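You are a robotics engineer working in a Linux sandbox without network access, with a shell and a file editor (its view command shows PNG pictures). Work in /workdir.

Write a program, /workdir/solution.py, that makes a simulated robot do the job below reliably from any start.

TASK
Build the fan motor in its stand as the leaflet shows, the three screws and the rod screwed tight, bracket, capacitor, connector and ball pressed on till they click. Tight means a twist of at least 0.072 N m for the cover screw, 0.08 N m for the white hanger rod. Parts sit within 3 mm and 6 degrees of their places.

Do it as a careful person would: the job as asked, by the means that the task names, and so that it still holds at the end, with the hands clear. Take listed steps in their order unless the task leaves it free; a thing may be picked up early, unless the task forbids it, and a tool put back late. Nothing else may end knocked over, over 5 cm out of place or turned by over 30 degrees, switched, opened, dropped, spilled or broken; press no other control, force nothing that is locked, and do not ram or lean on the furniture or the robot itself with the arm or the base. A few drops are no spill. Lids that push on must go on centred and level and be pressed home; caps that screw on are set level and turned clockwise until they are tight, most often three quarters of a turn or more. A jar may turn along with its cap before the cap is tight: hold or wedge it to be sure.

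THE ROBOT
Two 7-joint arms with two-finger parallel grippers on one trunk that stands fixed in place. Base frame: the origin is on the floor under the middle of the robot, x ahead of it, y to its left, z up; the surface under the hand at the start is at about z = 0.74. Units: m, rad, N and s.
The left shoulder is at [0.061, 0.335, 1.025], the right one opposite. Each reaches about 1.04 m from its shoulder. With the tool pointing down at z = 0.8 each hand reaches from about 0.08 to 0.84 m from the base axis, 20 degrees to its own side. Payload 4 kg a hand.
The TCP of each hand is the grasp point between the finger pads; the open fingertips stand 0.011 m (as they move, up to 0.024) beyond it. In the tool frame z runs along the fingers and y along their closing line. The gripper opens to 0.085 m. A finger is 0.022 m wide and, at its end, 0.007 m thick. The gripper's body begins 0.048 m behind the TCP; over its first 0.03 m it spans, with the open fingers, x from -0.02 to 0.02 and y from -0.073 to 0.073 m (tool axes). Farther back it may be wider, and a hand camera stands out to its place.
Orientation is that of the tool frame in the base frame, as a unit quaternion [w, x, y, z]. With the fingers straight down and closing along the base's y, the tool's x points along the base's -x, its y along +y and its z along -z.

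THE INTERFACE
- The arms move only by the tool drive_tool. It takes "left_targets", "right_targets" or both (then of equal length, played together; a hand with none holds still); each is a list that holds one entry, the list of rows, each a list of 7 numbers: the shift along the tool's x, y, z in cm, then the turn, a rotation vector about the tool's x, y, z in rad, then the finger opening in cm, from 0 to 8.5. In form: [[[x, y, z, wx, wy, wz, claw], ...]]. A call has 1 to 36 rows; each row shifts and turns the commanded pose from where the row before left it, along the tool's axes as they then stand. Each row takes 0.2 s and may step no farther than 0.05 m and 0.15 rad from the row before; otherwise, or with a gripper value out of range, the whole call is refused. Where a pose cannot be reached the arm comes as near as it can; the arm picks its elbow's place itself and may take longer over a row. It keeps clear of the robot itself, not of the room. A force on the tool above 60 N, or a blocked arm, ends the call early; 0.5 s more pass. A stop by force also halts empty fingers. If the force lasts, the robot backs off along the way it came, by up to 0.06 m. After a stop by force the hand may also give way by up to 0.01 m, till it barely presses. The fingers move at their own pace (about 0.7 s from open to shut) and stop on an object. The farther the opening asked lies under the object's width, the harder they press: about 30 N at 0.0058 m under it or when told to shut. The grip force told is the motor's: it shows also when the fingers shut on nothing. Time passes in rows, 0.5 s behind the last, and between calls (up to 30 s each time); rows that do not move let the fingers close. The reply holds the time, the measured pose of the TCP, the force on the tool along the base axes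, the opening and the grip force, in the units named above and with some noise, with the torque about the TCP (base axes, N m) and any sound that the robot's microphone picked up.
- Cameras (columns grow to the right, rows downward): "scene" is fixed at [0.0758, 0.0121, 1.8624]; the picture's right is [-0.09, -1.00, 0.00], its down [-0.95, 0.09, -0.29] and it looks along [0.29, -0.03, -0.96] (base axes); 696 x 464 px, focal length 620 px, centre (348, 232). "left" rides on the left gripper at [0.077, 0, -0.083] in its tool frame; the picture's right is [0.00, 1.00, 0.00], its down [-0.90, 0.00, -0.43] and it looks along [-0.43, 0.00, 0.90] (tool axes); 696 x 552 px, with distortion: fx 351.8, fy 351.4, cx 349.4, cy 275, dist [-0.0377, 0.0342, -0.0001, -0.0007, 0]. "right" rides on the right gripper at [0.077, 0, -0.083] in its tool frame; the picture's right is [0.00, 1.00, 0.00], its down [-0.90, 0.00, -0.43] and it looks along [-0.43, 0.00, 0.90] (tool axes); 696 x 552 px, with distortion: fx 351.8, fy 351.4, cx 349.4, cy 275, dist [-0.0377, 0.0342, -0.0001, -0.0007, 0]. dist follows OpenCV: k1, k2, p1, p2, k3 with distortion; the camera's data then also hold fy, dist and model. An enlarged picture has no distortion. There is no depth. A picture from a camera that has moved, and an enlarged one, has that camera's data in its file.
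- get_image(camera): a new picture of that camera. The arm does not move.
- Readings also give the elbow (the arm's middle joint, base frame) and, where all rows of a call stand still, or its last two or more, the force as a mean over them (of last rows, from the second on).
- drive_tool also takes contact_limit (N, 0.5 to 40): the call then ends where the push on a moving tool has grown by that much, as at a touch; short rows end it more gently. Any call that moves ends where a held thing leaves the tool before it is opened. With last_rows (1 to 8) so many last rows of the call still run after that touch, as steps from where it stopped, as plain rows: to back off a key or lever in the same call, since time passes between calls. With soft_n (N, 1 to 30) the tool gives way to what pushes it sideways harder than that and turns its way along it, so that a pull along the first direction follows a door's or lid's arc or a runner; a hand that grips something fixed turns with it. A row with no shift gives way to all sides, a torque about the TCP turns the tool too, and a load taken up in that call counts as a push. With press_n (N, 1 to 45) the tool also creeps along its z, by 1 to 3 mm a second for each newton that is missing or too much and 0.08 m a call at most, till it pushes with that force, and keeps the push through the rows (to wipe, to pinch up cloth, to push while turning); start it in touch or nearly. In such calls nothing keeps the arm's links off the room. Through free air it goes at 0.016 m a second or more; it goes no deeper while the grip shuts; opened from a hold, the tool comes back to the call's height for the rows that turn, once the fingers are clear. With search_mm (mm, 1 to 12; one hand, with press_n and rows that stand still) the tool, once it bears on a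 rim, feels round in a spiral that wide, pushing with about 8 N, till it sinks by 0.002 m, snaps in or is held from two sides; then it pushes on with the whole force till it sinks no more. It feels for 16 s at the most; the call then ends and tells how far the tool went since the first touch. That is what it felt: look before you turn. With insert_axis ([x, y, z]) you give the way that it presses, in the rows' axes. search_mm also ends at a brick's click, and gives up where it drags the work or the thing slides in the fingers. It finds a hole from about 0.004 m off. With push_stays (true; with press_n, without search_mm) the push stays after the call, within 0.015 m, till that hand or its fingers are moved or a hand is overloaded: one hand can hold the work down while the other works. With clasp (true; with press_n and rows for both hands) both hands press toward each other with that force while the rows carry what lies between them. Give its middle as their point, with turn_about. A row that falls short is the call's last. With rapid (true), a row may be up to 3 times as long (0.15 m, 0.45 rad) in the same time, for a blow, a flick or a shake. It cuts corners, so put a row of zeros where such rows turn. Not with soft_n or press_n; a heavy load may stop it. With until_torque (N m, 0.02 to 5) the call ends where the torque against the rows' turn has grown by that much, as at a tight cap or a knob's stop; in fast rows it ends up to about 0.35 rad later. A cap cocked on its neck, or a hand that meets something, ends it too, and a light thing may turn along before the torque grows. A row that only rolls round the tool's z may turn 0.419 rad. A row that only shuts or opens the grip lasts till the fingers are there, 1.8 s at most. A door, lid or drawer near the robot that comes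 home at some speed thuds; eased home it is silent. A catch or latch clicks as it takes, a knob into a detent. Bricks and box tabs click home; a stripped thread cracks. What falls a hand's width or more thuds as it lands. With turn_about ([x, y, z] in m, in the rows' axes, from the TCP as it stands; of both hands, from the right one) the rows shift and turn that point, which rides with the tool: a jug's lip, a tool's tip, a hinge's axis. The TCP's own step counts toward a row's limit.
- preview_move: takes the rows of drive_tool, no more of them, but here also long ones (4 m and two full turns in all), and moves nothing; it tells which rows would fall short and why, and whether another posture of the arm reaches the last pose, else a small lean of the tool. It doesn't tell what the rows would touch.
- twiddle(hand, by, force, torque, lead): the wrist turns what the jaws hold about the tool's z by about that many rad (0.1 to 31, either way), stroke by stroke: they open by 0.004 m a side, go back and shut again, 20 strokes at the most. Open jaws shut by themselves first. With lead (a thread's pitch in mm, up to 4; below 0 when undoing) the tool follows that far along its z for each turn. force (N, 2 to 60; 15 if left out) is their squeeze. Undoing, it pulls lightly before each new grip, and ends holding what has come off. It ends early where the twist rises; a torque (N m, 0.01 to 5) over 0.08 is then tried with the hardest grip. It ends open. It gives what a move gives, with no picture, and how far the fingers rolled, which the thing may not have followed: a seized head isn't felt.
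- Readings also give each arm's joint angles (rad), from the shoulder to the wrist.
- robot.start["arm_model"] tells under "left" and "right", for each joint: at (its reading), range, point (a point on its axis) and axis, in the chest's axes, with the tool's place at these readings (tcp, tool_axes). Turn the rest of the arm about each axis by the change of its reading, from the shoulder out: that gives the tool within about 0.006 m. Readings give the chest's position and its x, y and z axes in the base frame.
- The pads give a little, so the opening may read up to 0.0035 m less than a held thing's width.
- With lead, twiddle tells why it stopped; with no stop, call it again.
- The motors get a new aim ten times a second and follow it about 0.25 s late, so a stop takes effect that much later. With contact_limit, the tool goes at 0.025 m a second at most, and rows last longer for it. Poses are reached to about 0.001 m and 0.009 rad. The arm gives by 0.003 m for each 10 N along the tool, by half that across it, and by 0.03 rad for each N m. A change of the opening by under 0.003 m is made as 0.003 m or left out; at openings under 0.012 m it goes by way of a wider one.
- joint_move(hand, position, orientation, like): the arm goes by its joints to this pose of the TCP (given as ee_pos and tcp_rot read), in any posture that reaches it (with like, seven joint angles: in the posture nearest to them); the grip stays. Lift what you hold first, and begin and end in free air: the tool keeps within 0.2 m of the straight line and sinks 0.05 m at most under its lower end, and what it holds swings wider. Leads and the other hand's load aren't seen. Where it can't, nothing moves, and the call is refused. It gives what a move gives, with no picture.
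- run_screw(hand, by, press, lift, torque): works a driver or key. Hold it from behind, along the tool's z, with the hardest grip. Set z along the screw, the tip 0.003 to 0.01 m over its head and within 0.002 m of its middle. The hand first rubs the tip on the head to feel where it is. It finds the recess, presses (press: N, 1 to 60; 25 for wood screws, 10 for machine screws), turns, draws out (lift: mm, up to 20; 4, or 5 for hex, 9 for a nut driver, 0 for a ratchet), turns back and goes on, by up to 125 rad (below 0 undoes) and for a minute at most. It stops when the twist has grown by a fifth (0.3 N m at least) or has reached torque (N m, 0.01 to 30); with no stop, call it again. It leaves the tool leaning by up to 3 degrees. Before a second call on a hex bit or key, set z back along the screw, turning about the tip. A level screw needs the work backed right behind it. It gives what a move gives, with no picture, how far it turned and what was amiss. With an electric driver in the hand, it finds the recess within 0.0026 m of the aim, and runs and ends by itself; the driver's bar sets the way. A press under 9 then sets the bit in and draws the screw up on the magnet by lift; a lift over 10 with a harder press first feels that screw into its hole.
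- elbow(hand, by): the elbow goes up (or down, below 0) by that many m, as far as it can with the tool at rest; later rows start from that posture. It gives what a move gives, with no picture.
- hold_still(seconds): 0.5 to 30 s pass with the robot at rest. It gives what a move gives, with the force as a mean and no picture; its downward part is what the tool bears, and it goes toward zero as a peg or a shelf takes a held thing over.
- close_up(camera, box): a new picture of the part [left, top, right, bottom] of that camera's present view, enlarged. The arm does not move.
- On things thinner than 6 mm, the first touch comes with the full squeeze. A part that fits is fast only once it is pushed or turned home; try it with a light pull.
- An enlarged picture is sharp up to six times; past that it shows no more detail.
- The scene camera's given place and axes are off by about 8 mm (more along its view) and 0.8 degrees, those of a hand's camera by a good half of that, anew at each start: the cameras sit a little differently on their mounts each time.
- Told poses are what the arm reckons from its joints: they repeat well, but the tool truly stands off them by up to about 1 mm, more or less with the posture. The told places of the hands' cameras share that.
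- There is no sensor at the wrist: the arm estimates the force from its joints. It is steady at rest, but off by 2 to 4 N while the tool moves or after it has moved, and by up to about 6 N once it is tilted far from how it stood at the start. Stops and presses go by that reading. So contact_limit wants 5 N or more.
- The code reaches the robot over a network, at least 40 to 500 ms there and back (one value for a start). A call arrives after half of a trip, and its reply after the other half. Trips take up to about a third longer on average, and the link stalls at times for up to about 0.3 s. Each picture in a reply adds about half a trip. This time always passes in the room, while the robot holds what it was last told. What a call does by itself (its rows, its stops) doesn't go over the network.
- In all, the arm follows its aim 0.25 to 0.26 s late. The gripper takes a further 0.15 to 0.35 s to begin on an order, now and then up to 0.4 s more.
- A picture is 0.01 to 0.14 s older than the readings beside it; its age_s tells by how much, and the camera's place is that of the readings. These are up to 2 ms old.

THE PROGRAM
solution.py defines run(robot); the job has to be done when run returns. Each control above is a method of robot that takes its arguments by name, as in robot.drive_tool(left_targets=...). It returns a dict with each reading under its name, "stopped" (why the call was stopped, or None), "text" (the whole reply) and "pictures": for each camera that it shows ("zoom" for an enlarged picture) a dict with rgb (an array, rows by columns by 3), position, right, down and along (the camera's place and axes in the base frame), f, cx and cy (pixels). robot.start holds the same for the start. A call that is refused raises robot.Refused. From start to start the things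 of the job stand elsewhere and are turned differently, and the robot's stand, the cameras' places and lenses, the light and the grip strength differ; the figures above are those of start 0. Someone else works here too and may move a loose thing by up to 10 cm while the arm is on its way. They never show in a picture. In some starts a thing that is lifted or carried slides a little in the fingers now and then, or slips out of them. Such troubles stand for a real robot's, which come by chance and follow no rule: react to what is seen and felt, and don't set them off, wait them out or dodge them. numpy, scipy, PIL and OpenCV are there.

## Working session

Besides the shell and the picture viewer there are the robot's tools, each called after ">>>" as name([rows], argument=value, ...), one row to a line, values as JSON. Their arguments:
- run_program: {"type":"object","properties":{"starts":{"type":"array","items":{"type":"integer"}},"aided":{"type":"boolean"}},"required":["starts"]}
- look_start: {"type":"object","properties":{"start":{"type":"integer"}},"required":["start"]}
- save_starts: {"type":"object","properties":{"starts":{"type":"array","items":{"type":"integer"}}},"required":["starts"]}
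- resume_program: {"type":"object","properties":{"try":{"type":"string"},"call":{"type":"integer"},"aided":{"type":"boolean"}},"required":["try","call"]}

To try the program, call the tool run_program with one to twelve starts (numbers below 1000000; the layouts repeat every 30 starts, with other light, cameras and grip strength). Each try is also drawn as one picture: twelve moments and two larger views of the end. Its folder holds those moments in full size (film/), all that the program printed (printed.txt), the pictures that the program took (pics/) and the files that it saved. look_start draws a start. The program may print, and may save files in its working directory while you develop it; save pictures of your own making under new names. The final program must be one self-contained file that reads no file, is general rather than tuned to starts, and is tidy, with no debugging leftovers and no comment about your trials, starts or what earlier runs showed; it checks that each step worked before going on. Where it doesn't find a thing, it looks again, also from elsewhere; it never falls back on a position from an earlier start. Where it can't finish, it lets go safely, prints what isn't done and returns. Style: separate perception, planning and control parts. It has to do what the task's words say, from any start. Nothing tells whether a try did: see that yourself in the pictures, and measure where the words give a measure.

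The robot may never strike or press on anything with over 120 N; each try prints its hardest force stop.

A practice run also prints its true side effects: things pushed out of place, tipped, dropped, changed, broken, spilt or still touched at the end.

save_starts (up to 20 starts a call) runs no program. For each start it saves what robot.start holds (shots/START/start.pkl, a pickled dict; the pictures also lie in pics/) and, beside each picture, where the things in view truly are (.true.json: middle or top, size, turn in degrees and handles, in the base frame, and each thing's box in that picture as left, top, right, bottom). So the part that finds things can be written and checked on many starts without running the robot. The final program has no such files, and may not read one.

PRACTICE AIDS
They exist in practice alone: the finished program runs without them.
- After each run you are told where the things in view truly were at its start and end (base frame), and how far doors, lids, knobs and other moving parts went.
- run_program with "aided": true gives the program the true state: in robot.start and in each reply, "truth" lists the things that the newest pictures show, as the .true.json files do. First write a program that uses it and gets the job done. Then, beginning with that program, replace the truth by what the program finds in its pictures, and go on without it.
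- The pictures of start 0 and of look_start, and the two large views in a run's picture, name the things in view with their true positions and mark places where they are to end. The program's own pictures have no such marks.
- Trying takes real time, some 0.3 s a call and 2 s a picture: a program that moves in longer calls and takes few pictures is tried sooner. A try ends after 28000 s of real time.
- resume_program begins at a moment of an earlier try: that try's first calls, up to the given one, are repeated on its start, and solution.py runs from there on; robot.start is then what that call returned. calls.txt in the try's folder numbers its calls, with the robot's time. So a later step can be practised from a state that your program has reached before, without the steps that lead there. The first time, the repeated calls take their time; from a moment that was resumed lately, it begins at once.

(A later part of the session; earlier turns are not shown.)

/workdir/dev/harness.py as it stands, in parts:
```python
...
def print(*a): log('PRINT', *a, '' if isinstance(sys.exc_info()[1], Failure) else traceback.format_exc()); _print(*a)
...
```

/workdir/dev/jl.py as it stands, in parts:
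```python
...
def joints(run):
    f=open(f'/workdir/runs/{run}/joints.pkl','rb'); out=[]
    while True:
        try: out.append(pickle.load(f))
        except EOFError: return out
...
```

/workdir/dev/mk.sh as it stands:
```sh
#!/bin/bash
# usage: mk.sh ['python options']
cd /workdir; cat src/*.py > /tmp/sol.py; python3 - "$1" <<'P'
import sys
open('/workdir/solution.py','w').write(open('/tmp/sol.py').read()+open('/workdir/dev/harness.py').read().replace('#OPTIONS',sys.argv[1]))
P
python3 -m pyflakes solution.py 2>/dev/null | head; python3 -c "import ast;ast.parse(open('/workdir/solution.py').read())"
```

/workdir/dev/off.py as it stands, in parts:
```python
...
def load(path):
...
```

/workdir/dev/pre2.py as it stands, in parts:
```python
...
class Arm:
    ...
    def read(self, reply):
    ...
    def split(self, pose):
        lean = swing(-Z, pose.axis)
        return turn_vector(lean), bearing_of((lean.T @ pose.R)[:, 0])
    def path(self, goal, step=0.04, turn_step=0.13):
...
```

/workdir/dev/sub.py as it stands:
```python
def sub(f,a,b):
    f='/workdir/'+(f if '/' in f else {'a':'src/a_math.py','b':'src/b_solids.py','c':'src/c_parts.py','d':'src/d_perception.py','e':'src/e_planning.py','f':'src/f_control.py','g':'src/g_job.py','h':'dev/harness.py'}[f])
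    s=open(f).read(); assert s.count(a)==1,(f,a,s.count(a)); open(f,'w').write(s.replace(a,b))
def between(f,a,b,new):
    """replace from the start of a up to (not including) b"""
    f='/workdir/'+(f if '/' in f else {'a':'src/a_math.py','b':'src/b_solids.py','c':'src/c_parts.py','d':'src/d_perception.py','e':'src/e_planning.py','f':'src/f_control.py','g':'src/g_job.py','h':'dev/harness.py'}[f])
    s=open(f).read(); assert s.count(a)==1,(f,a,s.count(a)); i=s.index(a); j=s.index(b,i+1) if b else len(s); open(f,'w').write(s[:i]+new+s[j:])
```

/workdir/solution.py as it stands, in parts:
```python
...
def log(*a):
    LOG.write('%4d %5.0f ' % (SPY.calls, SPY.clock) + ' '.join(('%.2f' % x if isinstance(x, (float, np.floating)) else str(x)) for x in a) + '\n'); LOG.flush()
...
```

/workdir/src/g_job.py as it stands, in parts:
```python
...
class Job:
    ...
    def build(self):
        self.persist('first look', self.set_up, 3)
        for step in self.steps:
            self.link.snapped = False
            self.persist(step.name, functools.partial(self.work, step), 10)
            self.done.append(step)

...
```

View /tmp/m.png

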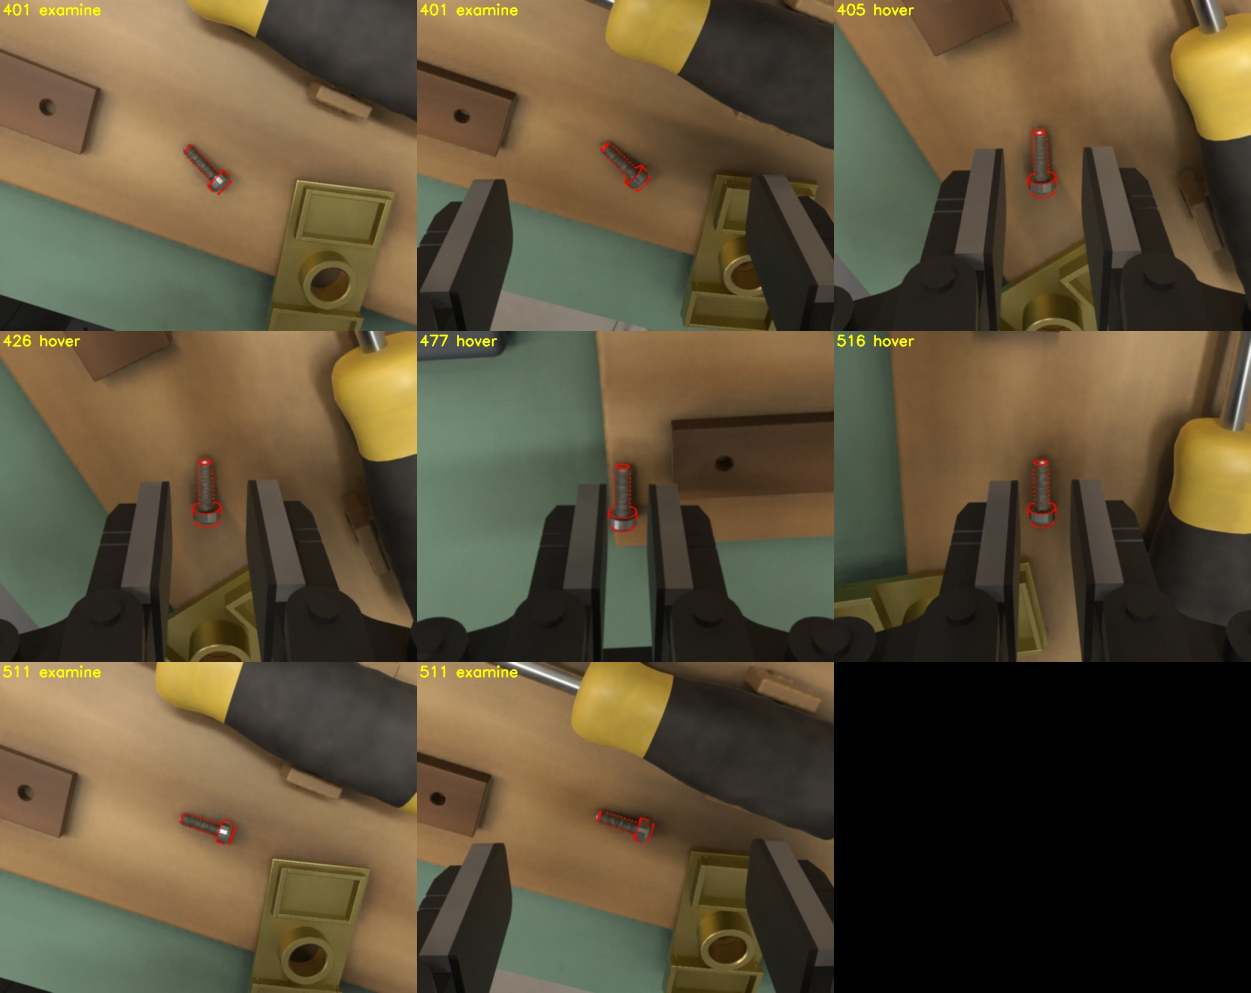

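```bash
cd /workdir; cat > /tmp/foot.py <<'E'
import pickle,glob,re,sys,numpy as np
for d in sorted(glob.glob('runs/0[23]*_start*')):
    try: L=open(d+'/log.txt').read().split('\n'); f=open(d+'/joints.pkl','rb')
    except Exception: continue
    J={}
    while True:
        try: c,n,k,r=pickle.load(f); J[c]=(n,k,r)
        except Exception: break
    g=None
    for i,l in enumerate(L):
        if ' grasp ' in l: g=l if '(-13.0' in l else None
        if g and 'sank' in l:
            c=int(l.split()[0]); h=l.split()[3]
            nxt=' | '.join(x[11:50] for x in L[i+1:i+2])
            if c+1 in J and c in J:
                a,b=J[c][2],J[c+1][2]; e=J.get(c+2,J[c+1])[2]
                print(d[5:],c,h[0],'open',g.split()[-1],'left',l.split()[5],'F0 %.1f F1 %.1f'%(a[h+'_force'][2],b[h+'_force'][2]),'dz %.1f'%((b[h+'_ee_pos'][2]-a[h+'_ee_pos'][2])*1e3),'o %.1f g %.1f'%(b[h+'_opening']*1e3,b[h+'_gripper_force']),'then o %.1f g %.1f'%(e[h+'_opening']*1e3,e[h+'_gripper_force']),nxt[:30])
            g=None
E
python3 /tmp/foot.py
```

```text
031_start1 278 r open 19.00 left 0.00 F0 5.8 F1 7.1 dz -0.1 o 4.1 g 32.1 then o 4.1 g 32.1 picked opening 4.10 in hand (2
031_start1 440 r open 19.00 left 0.00 F0 4.8 F1 4.3 dz 0.1 o 4.1 g 31.1 then o 4.1 g 31.9 picked opening 4.10 in hand (2
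031_start1 461 r open 19.00 left 0.00 F0 4.6 F1 7.5 dz -0.2 o 4.1 g 31.8 then o 4.1 g 31.3 picked opening 4.10 in hand (2
031_start1 595 l open 19.00 left 0.00 F0 7.8 F1 7.7 dz 0.0 o 4.1 g 31.8 then o 4.1 g 31.9 picked opening 4.10 in hand (-
031_start10 375 r open 19.00 left 0.00 F0 3.0 F1 3.2 dz 0.3 o 4.2 g 31.0 then o 0.0 g 28.1 !! drive_tool ['stopped in row
031_start10 396 r open 19.00 left 0.00 F0 3.3 F1 2.7 dz -0.2 o 4.2 g 31.4 then o 4.2 g 29.9 picked opening 4.20 in hand (-
031_start14 275 r open 19.00 left 0.00 F0 7.5 F1 7.3 dz 0.0 o 4.1 g 33.6 then o 4.1 g 33.5 picked opening 4.10 in hand (2
031_start14 385 r open 9.50 left 0.00 F0 5.8 F1 5.7 dz -0.2 o 4.1 g 33.4 then o 4.1 g 33.4 picked opening 4.10 in hand (2
031_start14 410 r open 9.50 left 0.00 F0 7.2 F1 6.2 dz -0.2 o 4.1 g 33.9 then o 4.1 g 33.7 picked opening 4.10 in hand (2
031_start14 545 r open 19.00 left 0.00 F0 4.2 F1 4.7 dz -0.1 o 4.1 g 34.0 then o 4.1 g 34.0 picked opening 4.10 in hand (-
031_start17 280 r open 19.00 left 0.00 F0 4.5 F1 5.4 dz 0.0 o 4.1 g 32.1 then o 4.1 g 31.7 picked opening 4.10 in hand (-
031_start17 388 r open 19.00 left 0.00 F0 6.2 F1 9.1 dz -0.1 o 4.1 g 31.3 then o 4.1 g 32.1 picked opening 4.10 in hand (3
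031_start17 495 r open 19.00 left 0.00 F0 4.9 F1 4.8 dz 0.1 o 4.1 g 31.4 then o 4.1 g 31.7 picked opening 4.10 in hand (-
031_start17 515 r open 19.00 left 0.00 F0 4.4 F1 6.1 dz -0.1 o 4.1 g 31.6 then o 4.1 g 31.8 picked opening 4.10 in hand (-
031_start19 279 r open 19.00 left 0.00 F0 4.1 F1 3.8 dz 0.0 o 3.9 g 35.0 then o 0.0 g 30.9 !! drive_tool ['stopped in row
031_start19 322 r open 19.00 left 0.00 F0 2.6 F1 2.6 dz 0.3 o 3.9 g 34.9 then o 0.0 g 29.3 !! drive_tool ['stopped in row
031_start19 367 r open 19.00 left 0.00 F0 2.5 F1 2.2 dz -0.2 o 3.9 g 34.7 then o 3.9 g 34.8 picked opening 3.90 in hand (2
031_start19 552 r open 19.00 left 0.00 F0 2.4 F1 3.0 dz -0.2 o 3.9 g 34.9 then o 3.9 g 34.4 picked opening 3.90 in hand (-
031_start19 765 r open 19.00 left 0.00 F0 3.8 F1 3.6 dz -0.3 o 3.9 g 34.7 then o 3.9 g 34.7 picked opening 3.90 in hand (2
031_start19 959 l open 19.00 left 0.00 F0 4.2 F1 3.9 dz -0.2 o 3.9 g 34.2 then o 3.9 g 35.2 picked opening 3.90 in hand (-
031_start2 324 r open 19.00 left 0.00 F0 3.4 F1 3.5 dz -0.1 o 3.9 g 33.4 then o 3.9 g 33.6 picked opening 3.90 in hand (-
031_start2 514 r open 19.00 left 0.00 F0 4.0 F1 1.9 dz 0.0 o 3.9 g 33.6 then o 3.9 g 33.2 picked opening 3.90 in hand (-
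031_start2 643 r open 19.00 left 0.00 F0 4.4 F1 5.2 dz 0.1 o 3.9 g 33.5 then o 3.9 g 33.4 picked opening 3.90 in hand (2
031_start22 277 r open 19.00 left 0.00 F0 5.2 F1 4.6 dz 0.0 o 4.0 g 29.0 then o 4.0 g 28.6 picked opening 4.00 in hand (-
031_start22 385 r open 13.00 left 0.00 F0 7.8 F1 8.3 dz -0.2 o 4.0 g 6.1 then o 4.0 g 6.2 picked opening 4.00 in hand (-
031_start22 510 r open 19.00 left 0.00 F0 4.7 F1 5.8 dz 0.2 o 4.0 g 28.9 then o 4.0 g 28.3 picked opening 4.00 in hand (-
031_start4 487 l open 19.00 left 0.00 F0 6.7 F1 6.6 dz 0.0 o 4.0 g 31.2 then o 4.0 g 30.5 picked opening 4.00 in hand (2
031_start4 529 l open 19.00 left 0.00 F0 6.5 F1 6.4 dz 0.0 o 4.0 g 30.3 then o 4.0 g 30.6 picked opening 4.00 in hand (-
031_start4 733 l open 19.00 left 0.00 F0 5.6 F1 7.5 dz 0.0 o 3.6 g 30.4 then o 3.6 g 30.3 picked opening 3.60 in hand (2
031_start7 392 r open 19.00 left 0.00 F0 2.9 F1 3.8 dz 0.3 o 4.0 g 35.5 then o 4.0 g 35.8 picked opening 4.00 in hand (2
031_start7 499 r open 19.00 left 0.00 F0 5.4 F1 5.9 dz 0.2 o 4.0 g 35.5 then o 4.0 g 35.5 picked opening 4.00 in hand (2
031_start8 369 l open 19.00 left 0.00 F0 4.1 F1 3.9 dz 0.0 o 3.6 g 29.2 then o 3.6 g 28.2 picked opening 3.60 in hand (1
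031_start8 484 l open 19.00 left 0.00 F0 5.2 F1 5.4 dz 0.3 o 4.1 g 29.5 then o 4.1 g 29.0 picked opening 4.10 in hand (2
032_start33 500 r open 19.00 left 2.30 F0 5.0 F1 4.3 dz -0.1 o 4.1 g 25.1 then o 4.1 g 24.7 picked opening 4.10 in hand (1
032_start34 538 l open 19.00 left 2.30 F0 1.8 F1 1.9 dz 0.3 o 3.9 g 31.9 then o 3.9 g 32.0 picked opening 3.90 in hand (3
032_start36 367 r open 19.00 left 2.00 F0 4.1 F1 4.1 dz -0.3 o 3.5 g 39.3 then o 3.5 g 39.2 picked opening 3.50 in hand (2
032_start36 492 r open 19.00 left 1.80 F0 4.8 F1 4.8 dz 0.1 o 3.5 g 40.0 then o 3.5 g 39.7 picked opening 3.50 in hand (2
032_start37 379 r open 19.00 left 2.30 F0 4.3 F1 4.5 dz 0.0 o 4.0 g 26.2 then o 4.0 g 26.5 picked opening 4.00 in hand (2
032_start37 485 r open 19.00 left 2.40 F0 6.3 F1 7.9 dz -0.1 o 4.0 g 12.4 then o 4.0 g 11.7 picked opening 4.00 in hand (1
032_start39 421 r open 19.00 left 2.00 F0 4.9 F1 5.0 dz 0.1 o 4.0 g 36.5 then o 0.0 g 33.2 !! drive_tool ['stopped in row
032_start39 442 r open 19.00 left 2.20 F0 4.9 F1 5.0 dz 0.0 o 4.0 g 36.6 then o 0.0 g 30.2 !! drive_tool ['stopped in row
032_start39 481 r open 19.00 left 2.00 F0 5.1 F1 6.5 dz 0.0 o 3.5 g 36.6 then o 3.5 g 36.6 picked opening 3.50 in hand (2
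032_start39 622 r open 19.00 left 1.90 F0 5.1 F1 7.3 dz 0.0 o 4.0 g 36.1 then o 4.0 g 36.5 picked opening 4.00 in hand (2
032_start40 406 r open 19.00 left 2.40 F0 3.5 F1 5.0 dz 0.0 o 3.9 g 28.5 then o 0.0 g 26.0 !! drive_tool ['stopped in row
032_start40 428 r open 19.00 left 2.20 F0 5.4 F1 4.8 dz 0.1 o 3.9 g 28.8 then o 0.0 g 26.8 !! drive_tool ['stopped in row
032_start40 449 r open 19.00 left 2.20 F0 5.9 F1 5.6 dz -0.1 o 3.9 g 28.8 then o 0.0 g 27.2 !! drive_tool ['stopped in row
032_start40 479 l open 9.50 left 3.70 F0 -1.2 F1 1.0 dz 2.9 o 0.0 g 25.1 then o 10.1 g 0.1 !! drive_tool ['stopped in row
032_start40 517 r open 13.00 left 2.20 F0 6.9 F1 8.7 dz -0.2 o 3.9 g 15.0 then o 3.9 g 15.0 picked opening 3.90 in hand (-
032_start40 621 r open 19.00 left 2.20 F0 4.8 F1 5.0 dz -0.1 o 3.9 g 28.6 then o 3.9 g 28.3 picked opening 3.90 in hand (-
032_start44 323 r open 19.00 left 2.10 F0 4.2 F1 4.1 dz -0.2 o 3.9 g 34.9 then o 3.9 g 35.5 picked opening 3.90 in hand (-
032_start47 287 r open 19.00 left 2.00 F0 4.3 F1 3.5 dz 0.0 o 4.1 g 27.2 then o 4.1 g 26.9 picked opening 4.10 in hand (-
032_start47 392 r open 19.00 left 2.00 F0 3.6 F1 4.6 dz -0.1 o 4.1 g 26.8 then o 4.1 g 26.3 picked opening 4.10 in hand (2
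032_start47 497 r open 19.00 left 2.00 F0 3.2 F1 2.8 dz 0.0 o 3.6 g 26.6 then o 3.6 g 26.9 picked opening 3.60 in hand (-
032_start47 517 r open 19.00 left 2.00 F0 4.1 F1 5.3 dz -0.1 o 4.1 g 27.1 then o 4.1 g 26.6 picked opening 4.10 in hand (-
032_start49 312 r open 19.00 left 2.20 F0 4.7 F1 3.8 dz 0.0 o 4.0 g 33.9 then o 4.0 g 33.2 picked opening 4.00 in hand (2
032_start49 440 r open 19.00 left 2.10 F0 3.4 F1 2.9 dz -0.1 o 4.0 g 34.1 then o 4.0 g 33.5 picked opening 4.00 in hand (-
032_start49 564 r open 19.00 left 2.20 F0 5.4 F1 4.5 dz 0.0 o 3.6 g 34.2 then o 3.6 g 33.7 picked opening 3.60 in hand (2
032_start52 297 r open 19.00 left 2.00 F0 5.5 F1 5.7 dz 0.1 o 3.9 g 32.9 then o 3.9 g 32.6 picked opening 3.90 in hand (-
032_start52 405 r open 13.00 left 2.10 F0 3.7 F1 3.0 dz -0.2 o 3.9 g 32.4 then o 3.9 g 33.3 picked opening 3.90 in hand (-
032_start52 534 r open 19.00 left 2.00 F0 4.0 F1 3.7 dz 0.0 o 3.6 g 32.5 then o 3.6 g 32.6 picked opening 3.60 in hand (-
033_start36 368 r open 19.00 left 1.90 F0 5.9 F1 6.6 dz 0.0 o 4.1 g 39.9 then o 4.1 g 40.0 picked opening 4.10 in hand (2
```

```bash
cd /workdir; python3 - <<'E'
import sys; sys.path.insert(0,'dev')
from sub import *
sub('g',"functools.partial(self.work, step), 10)","functools.partial(self.work, step), 16)")
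E
dev/mk.sh ""
```

```text
(no output)
```

>>> run_program(starts=[35,41,42,43,45,46,48,50,51,53,54,55], aided=true)

```text
start 35: the program ran to its end; ended at 2119 s after 1147 calls; force stops 0; side effects: none; picture: runs/036_start35/film.png
truly, at the start (base frame, m): ball bearing middle [0.388, 0.213, 0.753], turned -90.0 degrees; rotor ring middle [0.453, 0.433, 0.755], turned -90.0 degrees; wound stator middle [0.738, 0.397, 0.792], turned -175.0 degrees; brass spacer middle [0.388, 0.348, 0.753], turned -90.0 degrees; ball bearing middle [0.388, 0.283, 0.753], turned -90.0 degrees; upper motor cover middle [0.567, 0.268, 0.766], turned -90.0 degrees; black collar middle [0.375, -0.32, 0.757], turned 172.0 degrees; white bell cover middle [0.613, -0.128, 0.783], turned -90.0 degrees; cover screw middle [0.388, -0.098, 0.758], turned -90.0 degrees; cover screw middle [0.388, -0.133, 0.758], turned -90.0 degrees; cover screw middle [0.409, -0.268, 0.752], turned -52.0 degrees; clip bracket middle [0.513, -0.118, 0.755], turned -90.0 degrees; black box capacitor middle [0.513, -0.198, 0.761], turned -90.0 degrees; blue connector middle [0.528, -0.304, 0.757], turned 157.0 degrees; white hanger rod middle [0.628, -0.233, 0.807], turned -90.0 degrees; black hanger ball middle [0.473, -0.366, 0.759], turned 26.0 degrees
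truly, at the end (base frame, m): ball bearing middle [0.516, 0.056, 0.808], turned -31.0 degrees; rotor ring middle [0.516, 0.056, 0.781], turned -73.0 degrees; wound stator middle [0.516, 0.056, 0.812], turned 160.0 degrees; brass spacer middle [0.516, 0.056, 0.798], turned -86.0 degrees; ball bearing middle [0.516, 0.056, 0.763], turned -33.0 degrees; upper motor cover middle [0.526, 0.056, 0.799], turned -90.0 degrees; black collar middle [0.375, -0.32, 0.757], turned 172.0 degrees; white bell cover middle [0.613, -0.128, 0.783], turned -90.0 degrees; cover screw middle [0.478, 0.124, 0.786], turned -64.0 degrees; cover screw middle [0.595, 0.056, 0.786], turned -47.0 degrees; cover screw middle [0.413, -0.267, 0.751], turned 64.0 degrees; clip bracket middle [0.513, -0.118, 0.755], turned -90.0 degrees; black box capacitor middle [0.513, -0.198, 0.761], turned -90.0 degrees; blue connector middle [0.528, -0.304, 0.757], turned 157.0 degrees; white hanger rod middle [0.628, -0.233, 0.807], turned -90.0 degrees; black hanger ball middle [0.473, -0.366, 0.759], turned 26.0 degrees
spacer: the spacer has moved
spacer: the spacer was not where it had been seen
upper cover: the left hand was stopped: stopped in row 5 (left hand): the held thing left the tool; the commanded pose is now the measured one
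upper cover: the left hand was stopped: stopped in row 3 (left hand): the held thing left the tool; the commanded pose is now the measured one
screw 3: the fingers missed the screw
screw 3: the fingers missed the screw
screw 3: the screw was not where it had been seen
screw 3: the screw was not where it had been seen
screw 3: the screw was not where it had been seen
screw 3: the fingers missed the screw
screw 3: the screw has moved
screw 3: the screw has moved
screw 3: the left hand was stopped: stopped in row 4 (left hand): the held thing left the tool; the commanded pose is now the measured one
screw 3: the screw was not where it had been seen
screw 3: the screw was not where it had been seen
screw 3: the screw was not where it had been seen
screw 3: the screw was not where it had been seen
screw 3: the screw was not where it had been seen
screw 3: the screw was not where it had been seen
screw 3: the screw was not where it had been seen
giving up at the screw 3; not done: screw 3, collar, bracket, capacitor, connector, rod, bell, ball

start 41: the program ran to its end; ended at 2409 s after 1141 calls; force stops 0; side effects: none; picture: runs/036_start41/film.png
truly, at the start (base frame, m): ball bearing middle [0.438, 0.163, 0.753], turned -90.0 degrees; rotor ring middle [0.503, 0.383, 0.755], turned -90.0 degrees; wound stator middle [0.653, 0.383, 0.802], turned -90.0 degrees; brass spacer middle [0.438, 0.298, 0.753], turned -90.0 degrees; ball bearing middle [0.396, 0.391, 0.751], turned -81.0 degrees; upper motor cover middle [0.617, 0.218, 0.766], turned -90.0 degrees; black collar middle [0.439, -0.256, 0.757], turned 0.0 degrees; white bell cover middle [0.663, -0.178, 0.783], turned -90.0 degrees; cover screw middle [0.438, -0.148, 0.758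], turned -90.0 degrees; cover screw middle [0.481, -0.129, 0.751], turned 65.0 degrees; cover screw middle [0.549, -0.231, 0.751], turned 55.0 degrees; clip bracket middle [0.563, -0.168, 0.755], turned -90.0 degrees; black box capacitor middle [0.43, -0.103, 0.753], turned 90.0 degrees; blue connector middle [0.622, -0.269, 0.757], turned 112.0 degrees; white hanger rod middle [0.678, -0.283, 0.807], turned -90.0 degrees; black hanger ball middle [0.7, -0.383, 0.759], turned -150.0 degrees
truly, at the end (base frame, m): ball bearing middle [0.568, 0.006, 0.763], turned -7.0 degrees; rotor ring middle [0.568, 0.006, 0.781], turned -30.0 degrees; wound stator middle [0.568, 0.007, 0.812], turned -29.0 degrees; brass spacer middle [0.568, 0.006, 0.798], turned -30.0 degrees; ball bearing middle [0.568, 0.007, 0.808], turned -40.0 degrees; upper motor cover middle [0.577, 0.007, 0.799], turned -90.0 degrees; black collar middle [0.568, 0.007, 0.823], turned -122.0 degrees; white bell cover middle [0.665, -0.177, 0.783], turned -90.0 degrees; cover screw middle [0.646, 0.007, 0.786], turned -25.0 degrees; cover screw middle [0.529, -0.061, 0.786], turned 74.0 degrees; cover screw middle [0.529, 0.074, 0.786], turned 95.0 degrees; clip bracket middle [0.568, 0.007, 0.839], turned -90.0 degrees; black box capacitor middle [0.568, 0.033, 0.848], turned -90.0 degrees; blue connector middle [0.568, -0.019, 0.844], turned -90.0 degrees; white hanger rod middle [0.679, -0.283, 0.807], turned -90.0 degrees; black hanger ball middle [0.701, -0.383, 0.759], turned -150.0 degrees
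upper cover: the left hand was stopped: stopped in row 5 (left hand): the held thing left the tool; the commanded pose is now the measured one
screw 2: the right hand was stopped: stopped in row 4 (right hand): the held thing left the tool; the commanded pose is now the measured one
connector: the right hand cannot reach [ 0.6 -0.   0.9]
connector: the right hand cannot reach [ 0.6 -0.   0.9]
connector: the right hand cannot reach [ 0.6 -0.   0.9]
connector: the right hand cannot reach [ 0.6 -0.   0.9]
connector: the right hand cannot reach [ 0.6 -0.   0.9]
connector: the right hand cannot reach [ 0.6 -0.   0.9]
connector: the right hand was stopped: stopped in row 5 (right hand): the held thing left the tool; the commanded pose is now the measured one
connector: the right hand cannot reach [ 0.6 -0.   0.9]
connector: the right hand cannot reach [ 0.6 -0.   0.9]
connector: the right hand cannot reach [ 0.6 -0.   0.9]
connector: the right hand cannot reach [ 0.6 -0.   0.9]
connector: the right hand cannot reach [ 0.5 -0.   1. ]
connector: the right hand cannot reach [ 0.5 -0.   1. ]
connector: the right hand cannot reach [ 0.5 -0.   1. ]
connector: the right hand cannot reach [ 0.5 -0.   1. ]
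connector: the right hand cannot reach [ 0.5 -0.   1. ]
giving up at the connector; not done: connector, rod, bell, ball

start 42: the program ran to its end; ended at 2120 s after 899 calls; force stops 0; side effects: none; picture: runs/036_start42/film.png
truly, at the start (base frame, m): ball bearing middle [0.388, 0.163, 0.753], turned -90.0 degrees; rotor ring middle [0.453, 0.383, 0.755], turned -90.0 degrees; wound stator middle [0.672, 0.41, 0.8], turned -156.0 degrees; brass spacer middle [0.428, 0.482, 0.745], turned 2.0 degrees; ball bearing middle [0.388, 0.233, 0.753], turned -90.0 degrees; upper motor cover middle [0.567, 0.218, 0.766], turned -90.0 degrees; black collar middle [0.388, -0.309, 0.757], turned -22.0 degrees; white bell cover middle [0.613, -0.178, 0.783], turned -90.0 degrees; cover screw middle [0.388, -0.148, 0.758], turned -90.0 degrees; cover screw middle [0.364, -0.362, 0.752], turned -137.0 degrees; cover screw middle [0.405, -0.254, 0.752], turned -57.0 degrees; clip bracket middle [0.513, -0.168, 0.755], turned -90.0 degrees; black box capacitor middle [0.525, -0.244, 0.756], turned 31.0 degrees; blue connector middle [0.638, -0.372, 0.757], turned -116.0 degrees; white hanger rod middle [0.628, -0.283, 0.807], turned -90.0 degrees; black hanger ball middle [0.576, -0.399, 0.759], turned -70.0 degrees
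truly, at the end (base frame, m): ball bearing middle [0.518, 0.007, 0.808], turned -6.0 degrees; rotor ring middle [0.519, 0.007, 0.781], turned -31.0 degrees; wound stator middle [0.519, 0.007, 0.812], turned -118.0 degrees; ball bearing middle [0.518, 0.007, 0.763], turned -32.0 degrees; upper motor cover middle [0.527, 0.007, 0.799], turned -90.0 degrees; black collar middle [0.518, 0.007, 0.823], turned -79.0 degrees; white bell cover middle [0.519, 0.007, 0.859], turned -150.0 degrees; cover screw middle [0.596, 0.007, 0.786], turned -23.0 degrees; cover screw middle [0.479, 0.075, 0.786], turned 119.0 degrees; cover screw middle [0.479, -0.06, 0.786], turned 51.0 degrees; clip bracket middle [0.519, 0.007, 0.839], turned -90.0 degrees; black box capacitor middle [0.519, 0.033, 0.848], turned -90.0 degrees; blue connector middle [0.519, -0.019, 0.844], turned 90.0 degrees; white hanger rod middle [0.519, 0.007, 0.905], turned -150.0 degrees; black hanger ball middle [0.519, 0.007, 0.958], turned -109.0 degrees; yellow screwdriver middle [0.446, -0.252, 0.768], turned 90.0 degrees

start 43: the program ran to its end; ended at 1895 s after 877 calls; force stops 0; side effects: none; picture: runs/036_start43/film.png
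truly, at the start (base frame, m): ball bearing middle [0.438, 0.213, 0.753], turned -90.0 degrees; rotor ring middle [0.503, 0.433, 0.755], turned -90.0 degrees; wound stator middle [0.653, 0.433, 0.802], turned -90.0 degrees; brass spacer middle [0.438, 0.348, 0.753], turned -90.0 degrees; ball bearing middle [0.388, 0.436, 0.75], turned -10.0 degrees; upper motor cover middle [0.617, 0.268, 0.766], turned -90.0 degrees; black collar middle [0.442, -0.256, 0.757], turned 166.0 degrees; white bell cover middle [0.663, -0.128, 0.783], turned -90.0 degrees; cover screw middle [0.438, -0.098, 0.758], turned -90.0 degrees; cover screw middle [0.417, -0.213, 0.752], turned 0.0 degrees; cover screw middle [0.427, -0.291, 0.752], turned 153.0 degrees; clip bracket middle [0.563, -0.118, 0.755], turned -90.0 degrees; black box capacitor middle [0.563, -0.198, 0.761], turned -90.0 degrees; blue connector middle [0.595, -0.316, 0.757], turned -65.0 degrees; white hanger rod middle [0.678, -0.233, 0.807], turned -90.0 degrees; black hanger ball middle [0.672, -0.363, 0.759], turned 139.0 degrees
truly, at the end (base frame, m): ball bearing middle [0.568, 0.057, 0.763], turned -33.0 degrees; rotor ring middle [0.569, 0.057, 0.781], turned -69.0 degrees; wound stator middle [0.569, 0.058, 0.812], turned -48.0 degrees; brass spacer middle [0.569, 0.057, 0.798], turned -46.0 degrees; ball bearing middle [0.568, 0.057, 0.808], turned 42.0 degrees; upper motor cover middle [0.577, 0.057, 0.799], turned -90.0 degrees; black collar middle [0.569, 0.058, 0.823], turned 114.0 degrees; white bell cover middle [0.569, 0.057, 0.859], turned -110.0 degrees; cover screw middle [0.646, 0.057, 0.786], turned 74.0 degrees; cover screw middle [0.529, 0.125, 0.786], turned 150.0 degrees; cover screw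 middle [0.529, -0.01, 0.786], turned 107.0 degrees; clip bracket middle [0.569, 0.058, 0.839], turned -90.0 degrees; black box capacitor middle [0.569, 0.084, 0.848], turned 90.0 degrees; blue connector middle [0.569, 0.032, 0.844], turned -91.0 degrees; white hanger rod middle [0.569, 0.058, 0.905], turned -147.0 degrees; black hanger ball middle [0.569, 0.058, 0.958], turned 58.0 degrees

start 45: the program ran to its end; ended at 2119 s after 994 calls; force stops 0; side effects: none; picture: runs/036_start45/film.png
truly, at the start (base frame, m): ball bearing middle [0.438, 0.313, 0.753], turned -90.0 degrees; rotor ring middle [0.503, 0.533, 0.755], turned -90.0 degrees; wound stator middle [0.721, 0.552, 0.8], turned 150.0 degrees; brass spacer middle [0.406, 0.531, 0.753], turned -153.0 degrees; ball bearing middle [0.438, 0.383, 0.753], turned -90.0 degrees; upper motor cover middle [0.617, 0.368, 0.766], turned -90.0 degrees; black collar middle [0.438, -0.133, 0.757], turned -90.0 degrees; white bell cover middle [0.663, -0.028, 0.783], turned -90.0 degrees; cover screw middle [0.438, 0.002, 0.758], turned -90.0 degrees; cover screw middle [0.448, -0.104, 0.752], turned -106.0 degrees; cover screw middle [0.561, 0.027, 0.752], turned 61.0 degrees; clip bracket middle [0.423, -0.198, 0.755], turned -137.0 degrees; black box capacitor middle [0.569, -0.053, 0.756], turned -132.0 degrees; blue connector middle [0.604, -0.137, 0.757], turned -122.0 degrees; white hanger rod middle [0.678, -0.133, 0.807], turned -90.0 degrees; black hanger ball middle [0.543, -0.257, 0.759], turned -44.0 degrees
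truly, at the end (base frame, m): ball bearing middle [0.569, 0.158, 0.763], turned -30.0 degrees; rotor ring middle [0.569, 0.158, 0.781], turned -52.0 degrees; wound stator middle [0.569, 0.158, 0.812], turned -171.0 degrees; brass spacer middle [0.569, 0.158, 0.798], turned -131.0 degrees; ball bearing middle [0.569, 0.158, 0.808], turned -45.0 degrees; upper motor cover middle [0.578, 0.158, 0.799], turned -90.0 degrees; white bell cover middle [0.57, 0.158, 0.859], turned -89.0 degrees; cover screw middle [0.647, 0.158, 0.786], turned 78.0 degrees; cover screw middle [0.53, 0.09, 0.786], turned 46.0 degrees; cover screw middle [0.53, 0.225, 0.786], turned 161.0 degrees; black box capacitor middle [0.569, 0.184, 0.848], turned 90.0 degrees; blue connector middle [0.569, 0.132, 0.844], turned -90.0 degrees; white hanger rod middle [0.569, 0.158, 0.905], turned -70.0 degrees; black hanger ball middle [0.569, 0.158, 0.958], turned -144.0 degrees; yellow screwdriver middle [0.495, -0.102, 0.768], turned 90.0 degrees; motor parts board middle [0.563, 0.448, 0.75], turned -90.0 degrees

start 46: the program ran to its end; ended at 1933 s after 929 calls; force stops 0; side effects: none; picture: runs/036_start46/film.png
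truly, at the start (base frame, m): ball bearing middle [0.295, 0.476, 0.751], turned -157.0 degrees; rotor ring middle [0.403, 0.483, 0.755], turned -90.0 degrees; wound stator middle [0.638, 0.517, 0.792], turned 49.0 degrees; brass spacer middle [0.338, 0.398, 0.753], turned -90.0 degrees; ball bearing middle [0.338, 0.333, 0.753], turned -90.0 degrees; upper motor cover middle [0.517, 0.318, 0.766], turned -90.0 degrees; black collar middle [0.336, -0.163, 0.757], turned -156.0 degrees; white bell cover middle [0.563, -0.078, 0.783], turned -90.0 degrees; cover screw middle [0.335, -0.261, 0.752], turned -10.0 degrees; cover screw middle [0.338, -0.083, 0.758], turned -90.0 degrees; cover screw middle [0.35, -0.019, 0.752], turned 166.0 degrees; clip bracket middle [0.463, -0.068, 0.755], turned -90.0 degrees; black box capacitor middle [0.443, -0.138, 0.756], turned -103.0 degrees; blue connector middle [0.583, -0.285, 0.757], turned 18.0 degrees; white hanger rod middle [0.578, -0.183, 0.807], turned -90.0 degrees; black hanger ball middle [0.508, -0.24, 0.759], turned -8.0 degrees
truly, at the end (base frame, m): ball bearing middle [0.468, 0.107, 0.808], turned -113.0 degrees; rotor ring middle [0.468, 0.107, 0.781], turned -52.0 degrees; wound stator middle [0.468, 0.108, 0.812], turned 89.0 degrees; brass spacer middle [0.468, 0.108, 0.798], turned -51.0 degrees; ball bearing middle [0.468, 0.108, 0.763], turned -31.0 degrees; upper motor cover middle [0.477, 0.107, 0.799], turned -90.0 degrees; white bell cover middle [0.468, 0.108, 0.859], turned -170.0 degrees; cover screw middle [0.43, 0.175, 0.786], turned 128.0 degrees; cover screw middle [0.546, 0.107, 0.786], turned -63.0 degrees; cover screw middle [0.429, 0.04, 0.786], turned 69.0 degrees; clip bracket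 middle [0.468, 0.108, 0.839], turned -90.0 degrees; black box capacitor middle [0.468, 0.134, 0.848], turned -90.0 degrees; white hanger rod middle [0.468, 0.108, 0.905], turned -149.0 degrees; black hanger ball middle [0.468, 0.108, 0.958], turned -67.0 degrees; yellow screwdriver middle [0.395, -0.152, 0.768], turned 90.0 degrees; motor parts board middle [0.463, 0.398, 0.75], turned -90.0 degrees
screw 2: the right hand was stopped: stopped in row 4 (right hand): the held thing left the tool; the commanded pose is now the measured one

start 48: the program ran to its end; ended at 2025 s after 955 calls; force stops 0; side effects: none; picture: runs/036_start48/film.png
truly, at the start (base frame, m): ball bearing middle [0.388, 0.313, 0.753], turned -90.0 degrees; rotor ring middle [0.453, 0.533, 0.755], turned -90.0 degrees; wound stator middle [0.681, 0.543, 0.797], turned 143.0 degrees; brass spacer middle [0.502, 0.631, 0.745], turned 75.0 degrees; ball bearing middle [0.388, 0.383, 0.753], turned -90.0 degrees; upper motor cover middle [0.567, 0.368, 0.766], turned -90.0 degrees; black collar middle [0.379, -0.21, 0.757], turned 148.0 degrees; white bell cover middle [0.613, -0.028, 0.783], turned -90.0 degrees; cover screw middle [0.395, -0.142, 0.752], turned -30.0 degrees; cover screw middle [0.377, -0.165, 0.752], turned -13.0 degrees; cover screw middle [0.419, -0.234, 0.752], turned -48.0 degrees; clip bracket middle [0.513, -0.018, 0.755], turned -90.0 degrees; black box capacitor middle [0.513, -0.098, 0.761], turned -90.0 degrees; blue connector middle [0.517, -0.232, 0.757], turned 114.0 degrees; white hanger rod middle [0.628, -0.133, 0.807], turned -90.0 degrees; black hanger ball middle [0.58, -0.264, 0.759], turned -177.0 degrees
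truly, at the end (base frame, m): ball bearing middle [0.517, 0.158, 0.763], turned -29.0 degrees; rotor ring middle [0.517, 0.158, 0.781], turned -49.0 degrees; wound stator middle [0.517, 0.158, 0.812], turned 126.0 degrees; brass spacer middle [0.517, 0.159, 0.798], turned 36.0 degrees; ball bearing middle [0.517, 0.158, 0.808], turned -45.0 degrees; upper motor cover middle [0.527, 0.158, 0.799], turned -90.0 degrees; white bell cover middle [0.517, 0.158, 0.859], turned -11.0 degrees; cover screw middle [0.479, 0.09, 0.786], turned 59.0 degrees; cover screw middle [0.478, 0.225, 0.786], turned 38.0 degrees; clip bracket middle [0.517, 0.158, 0.839], turned -91.0 degrees; white hanger rod middle [0.517, 0.158, 0.905], turned 171.0 degrees; black hanger ball middle [0.517, 0.158, 0.958], turned -158.0 degrees; yellow screwdriver middle [0.446, -0.102, 0.768], turned 90.0 degrees; motor parts board middle [0.513, 0.448, 0.75], turned -90.0 degrees; hanger parts board middle [0.513, -0.132, 0.752], turned -90.0 degrees

start 50: the program ran to its end; ended at 2084 s after 948 calls; force stops 0; side effects: none; picture: runs/036_start50/film.png
truly, at the start (base frame, m): ball bearing middle [0.388, 0.163, 0.753], turned -90.0 degrees; rotor ring middle [0.453, 0.383, 0.755], turned -90.0 degrees; wound stator middle [0.603, 0.383, 0.802], turned -90.0 degrees; brass spacer middle [0.388, 0.298, 0.753], turned -90.0 degrees; ball bearing middle [0.388, 0.233, 0.753], turned -90.0 degrees; upper motor cover middle [0.567, 0.218, 0.766], turned -90.0 degrees; black collar middle [0.365, -0.303, 0.757], turned -25.0 degrees; white bell cover middle [0.613, -0.178, 0.783], turned -90.0 degrees; cover screw middle [0.388, -0.148, 0.758], turned -90.0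 degrees; cover screw middle [0.404, -0.344, 0.752], turned -153.0 degrees; cover screw middle [0.409, -0.302, 0.752], turned 65.0 degrees; clip bracket middle [0.513, -0.168, 0.755], turned -90.0 degrees; black box capacitor middle [0.398, -0.248, 0.756], turned 80.0 degrees; blue connector middle [0.652, -0.356, 0.757], turned -5.0 degrees; white hanger rod middle [0.628, -0.283, 0.807], turned -90.0 degrees; black hanger ball middle [0.527, -0.363, 0.759], turned 105.0 degrees
truly, at the end (base frame, m): ball bearing middle [0.518, 0.008, 0.763], turned -8.0 degrees; rotor ring middle [0.518, 0.008, 0.781], turned -30.0 degrees; wound stator middle [0.518, 0.009, 0.812], turned -31.0 degrees; brass spacer middle [0.518, 0.009, 0.798], turned -31.0 degrees; ball bearing middle [0.518, 0.008, 0.808], turned -30.0 degrees; upper motor cover middle [0.527, 0.008, 0.799], turned -91.0 degrees; white bell cover middle [0.518, 0.009, 0.859], turned -150.0 degrees; cover screw middle [0.596, 0.008, 0.786], turned -22.0 degrees; cover screw middle [0.479, 0.076, 0.786], turned 105.0 degrees; clip bracket middle [0.518, 0.009, 0.839], turned -90.0 degrees; white hanger rod middle [0.518, 0.009, 0.905], turned -150.0 degrees; black hanger ball middle [0.518, 0.009, 0.958], turned 45.0 degrees; yellow screwdriver middle [0.446, -0.252, 0.768], turned 90.0 degrees; hanger parts board middle [0.513, -0.282, 0.752], turned -90.0 degrees; motor parts board middle [0.513, 0.298, 0.75], turned -90.0 degrees
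capacitor: the capacitor has moved
capacitor: the fingers met something at the capacitor

start 51: the program ran to its end; ended at 2837 s after 1396 calls; force stops 0; side effects: none; picture: runs/036_start51/film.png
truly, at the start (base frame, m): ball bearing middle [0.438, 0.163, 0.753], turned -90.0 degrees; rotor ring middle [0.503, 0.383, 0.755], turned -90.0 degrees; wound stator middle [0.731, 0.395, 0.792], turned -153.0 degrees; brass spacer middle [0.438, 0.298, 0.753], turned -90.0 degrees; ball bearing middle [0.438, 0.233, 0.753], turned -90.0 degrees; upper motor cover middle [0.617, 0.218, 0.766], turned -90.0 degrees; black collar middle [0.414, -0.372, 0.757], turned 29.0 degrees; white bell cover middle [0.663, -0.178, 0.783], turned -90.0 degrees; cover screw middle [0.433, -0.333, 0.752], turned 90.0 degrees; cover screw middle [0.438, -0.183, 0.758], turned -90.0 degrees; cover screw middle [0.454, -0.387, 0.752], turned -157.0 degrees; clip bracket middle [0.563, -0.168, 0.755], turned -90.0 degrees; black box capacitor middle [0.563, -0.248, 0.761], turned -90.0 degrees; blue connector middle [0.579, -0.359, 0.757], turned -54.0 degrees; white hanger rod middle [0.678, -0.283, 0.807], turned -90.0 degrees; black hanger ball middle [0.513, -0.402, 0.759], turned -172.0 degrees
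truly, at the end (base frame, m): ball bearing middle [0.569, 0.007, 0.808], turned -7.0 degrees; rotor ring middle [0.569, 0.007, 0.781], turned -32.0 degrees; wound stator middle [0.569, 0.007, 0.812], turned -92.0 degrees; brass spacer middle [0.569, 0.007, 0.798], turned -29.0 degrees; ball bearing middle [0.569, 0.007, 0.763], turned -31.0 degrees; upper motor cover middle [0.578, 0.007, 0.799], turned -90.0 degrees; white bell cover middle [0.569, 0.007, 0.859], turned -150.0 degrees; cover screw middle [0.647, 0.007, 0.786], turned -21.0 degrees; cover screw middle [0.53, 0.074, 0.786], turned 119.0 degrees; clip bracket middle [0.569, 0.007, 0.839], turned -90.0 degrees; black box capacitor middle [0.569, 0.033, 0.848], turned 90.0 degrees; white hanger rod middle [0.569, 0.007, 0.905], turned -150.0 degrees; black hanger ball middle [0.569, 0.007, 0.958], turned 147.0 degrees; yellow screwdriver middle [0.496, -0.252, 0.768], turned 90.0 degrees; hanger parts board middle [0.563, -0.283, 0.752], turned -90.0 degrees; motor parts board middle [0.563, 0.298, 0.75], turned -90.0 degrees
bracket: the bracket was not where it had been seen
bracket: the bracket was not where it had been seen
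bracket: the bracket was not where it had been seen
bracket: the bracket was not where it had been seen
bracket: the bracket was not where it had been seen
bracket: the bracket was not where it had been seen
bracket: no bracket is to be found

start 53: the program ran to its end; ended at 2641 s after 1241 calls; force stops 0; side effects: none; picture: runs/036_start53/film.png
truly, at the start (base frame, m): ball bearing middle [0.338, 0.113, 0.753], turned -90.0 degrees; rotor ring middle [0.403, 0.333, 0.755], turned -90.0 degrees; wound stator middle [0.634, 0.332, 0.792], turned -10.0 degrees; brass spacer middle [0.438, 0.424, 0.75], turned 64.0 degrees; ball bearing middle [0.338, 0.183, 0.753], turned -90.0 degrees; upper motor cover middle [0.517, 0.168, 0.766], turned -90.0 degrees; black collar middle [0.346, -0.367, 0.757], turned -30.0 degrees; white bell cover middle [0.563, -0.228, 0.783], turned -90.0 degrees; cover screw middle [0.388, -0.18, 0.751], turned 157.0 degrees; cover screw middle [0.355, -0.167, 0.751], turned 120.0 degrees; cover screw middle [0.338, -0.268, 0.758], turned -90.0 degrees; clip bracket middle [0.463, -0.218, 0.755], turned -90.0 degrees; black box capacitor middle [0.463, -0.298, 0.761], turned -90.0 degrees; blue connector middle [0.596, -0.384, 0.757], turned -21.0 degrees; white hanger rod middle [0.578, -0.333, 0.807], turned -90.0 degrees; black hanger ball middle [0.514, -0.439, 0.759], turned -17.0 degrees
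truly, at the end (base frame, m): ball bearing middle [0.469, -0.044, 0.763], turned 11.0 degrees; rotor ring middle [0.468, -0.044, 0.781], turned -30.0 degrees; wound stator middle [0.469, -0.044, 0.812], turned 51.0 degrees; brass spacer middle [0.469, -0.044, 0.798], turned 85.0 degrees; ball bearing middle [0.469, -0.044, 0.808], turned 0.0 degrees; upper motor cover middle [0.478, -0.044, 0.799], turned -90.0 degrees; white bell cover middle [0.469, -0.044, 0.859], turned -150.0 degrees; cover screw middle [0.43, 0.024, 0.786], turned 109.0 degrees; cover screw middle [0.43, -0.111, 0.786], turned 33.0 degrees; cover screw middle [0.547, -0.044, 0.786], turned -3.0 degrees; clip bracket middle [0.469, -0.044, 0.839], turned -90.0 degrees; black box capacitor middle [0.469, -0.018, 0.848], turned 90.0 degrees; blue connector middle [0.469, -0.07, 0.844], turned -90.0 degrees; white hanger rod middle [0.469, -0.044, 0.905], turned 37.0 degrees; black hanger ball middle [0.469, -0.044, 0.958], turned -57.0 degrees; yellow screwdriver middle [0.396, -0.302, 0.768], turned 90.0 degrees
screw 3: the right hand was stopped: stopped in row 4 (right hand): the held thing left the tool; the commanded pose is now the measured one
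screw 3: the left hand cannot reach [ 0.4 -0.1  0.9]
screw 3: the left hand cannot reach [ 0.4 -0.1  0.9]
screw 3: the left hand cannot reach [ 0.4 -0.1  0.9]
screw 3: the left hand cannot reach [ 0.4 -0.1  0.9]
screw 3: the left hand cannot reach [ 0.4 -0.1  0.9]
screw 3: the left hand cannot reach [ 0.4 -0.1  0.9]
rod: the rod does not go in

start 54: the program ran to its end; ended at 3887 s after 2019 calls; force stops 0; side effects: none; picture: runs/036_start54/film.png
truly, at the start (base frame, m): ball bearing middle [0.438, 0.313, 0.753], turned -90.0 degrees; rotor ring middle [0.503, 0.533, 0.755], turned -90.0 degrees; wound stator middle [0.772, 0.545, 0.792], turned -138.0 degrees; brass spacer middle [0.438, 0.448, 0.753], turned -90.0 degrees; ball bearing middle [0.438, 0.383, 0.753], turned -90.0 degrees; upper motor cover middle [0.617, 0.368, 0.766], turned -90.0 degrees; black collar middle [0.451, -0.185, 0.757], turned -89.0 degrees; white bell cover middle [0.663, -0.028, 0.783], turned -90.0 degrees; cover screw middle [0.438, 0.002, 0.758], turned -90.0 degrees; cover screw middle [0.435, -0.126, 0.752], turned -153.0 degrees; cover screw middle [0.438, -0.068, 0.758], turned -90.0 degrees; clip bracket middle [0.563, -0.018, 0.755], turned -90.0 degrees; black box capacitor middle [0.563, -0.098, 0.761], turned -90.0 degrees; blue connector middle [0.563, -0.251, 0.757], turned -54.0 degrees; white hanger rod middle [0.678, -0.133, 0.807], turned -90.0 degrees; black hanger ball middle [0.657, -0.186, 0.759], turned 89.0 degrees
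truly, at the end (base frame, m): ball bearing middle [0.569, 0.158, 0.763], turned -20.0 degrees; rotor ring middle [0.569, 0.158, 0.781], turned -51.0 degrees; wound stator middle [0.569, 0.158, 0.812], turned -97.0 degrees; brass spacer middle [0.569, 0.158, 0.798], turned -51.0 degrees; ball bearing middle [0.569, 0.158, 0.808], turned -45.0 degrees; upper motor cover middle [0.578, 0.158, 0.799], turned -90.0 degrees; white bell cover middle [0.569, 0.158, 0.859], turned -94.0 degrees; cover screw middle [0.647, 0.158, 0.786], turned 80.0 degrees; clip bracket middle [0.569, 0.158, 0.839], turned -90.0 degrees; white hanger rod middle [0.569, 0.158, 0.905], turned -68.0 degrees; black hanger ball middle [0.554, 0.055, 0.761], turned -125.0 degrees; yellow screwdriver middle [0.496, -0.102, 0.768], turned 90.0 degrees; hanger parts board middle [0.563, -0.133, 0.752], turned -90.0 degrees; motor parts board middle [0.563, 0.448, 0.75], turned -90.0 degrees
ball: the right hand was stopped: stopped in row 8 (right hand): the held thing left the tool; the commanded pose is now the measured one
ball: the ball was not where it had been seen
ball: the ball was not where it had been seen
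ball: no ball is to be found
ball: the ball was not where it had been seen
ball: the ball was not where it had been seen
ball: no ball is to be found
ball: the ball was not where it had been seen
ball: the ball was not where it had been seen
ball: no ball is to be found
ball: the ball was not where it had been seen
ball: the ball was not where it had been seen
ball: no ball is to be found
ball: the ball was not where it had been seen
ball: the ball was not where it had been seen
ball: no ball is to be found
giving up at the ball; not done: ball

start 55: the program ran to its end; ended at 2027 s after 975 calls; force stops 0; side effects: none; picture: runs/036_start55/film.png
truly, at the start (base frame, m): ball bearing middle [0.338, 0.263, 0.753], turned -90.0 degrees; rotor ring middle [0.403, 0.483, 0.755], turned -90.0 degrees; wound stator middle [0.553, 0.483, 0.802], turned -90.0 degrees; brass spacer middle [0.293, 0.466, 0.749], turned 98.0 degrees; ball bearing middle [0.338, 0.333, 0.753], turned -90.0 degrees; upper motor cover middle [0.517, 0.318, 0.766], turned -90.0 degrees; black collar middle [0.338, -0.183, 0.757], turned -90.0 degrees; white bell cover middle [0.563, -0.078, 0.783], turned -90.0 degrees; cover screw middle [0.344, -0.282, 0.752], turned -99.0 degrees; cover screw middle [0.355, -0.151, 0.752], turned -176.0 degrees; cover screw middle [0.338, -0.118, 0.758], turned -90.0 degrees; clip bracket middle [0.463, -0.068, 0.755], turned -90.0 degrees; black box capacitor middle [0.463, -0.148, 0.761], turned -90.0 degrees; blue connector middle [0.461, -0.297, 0.757], turned 148.0 degrees; white hanger rod middle [0.578, -0.183, 0.807], turned -90.0 degrees; black hanger ball middle [0.527, -0.311, 0.759], turned -177.0 degrees
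truly, at the end (base frame, m): ball bearing middle [0.468, 0.107, 0.763], turned -32.0 degrees; rotor ring middle [0.468, 0.107, 0.781], turned -49.0 degrees; wound stator middle [0.468, 0.107, 0.812], turned -49.0 degrees; ball bearing middle [0.467, 0.107, 0.808], turned -27.0 degrees; upper motor cover middle [0.477, 0.107, 0.799], turned -90.0 degrees; white bell cover middle [0.468, 0.107, 0.859], turned -6.0 degrees; clip bracket middle [0.468, 0.107, 0.839], turned -90.0 degrees; white hanger rod middle [0.468, 0.107, 0.905], turned -79.0 degrees; black hanger ball middle [0.468, 0.107, 0.958], turned 123.0 degrees; yellow screwdriver middle [0.396, -0.152, 0.768], turned 90.0 degrees; motor parts board middle [0.463, 0.398, 0.75], turned -90.0 degrees; hanger parts board middle [0.463, -0.183, 0.752], turned -90.0 degrees
connector: the right hand was stopped: stopped in row 6 (right hand): the held thing left the tool; the commanded pose is now the measured one
rod: the right hand was stopped: stopped in row 5 (right hand): the held thing left the tool; the commanded pose is now the measured one
rod: the right hand was stopped: stopped in row 1 (right hand): the held thing left the tool; the commanded pose is now the measured one
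rod: the right hand was stopped: stopped in row 5 (right hand): the held thing left the tool; the commanded pose is now the measured one
bell: the right hand was stopped: stopped in row 6 (right hand): the held thing left the tool; the commanded pose is now the measured one
```

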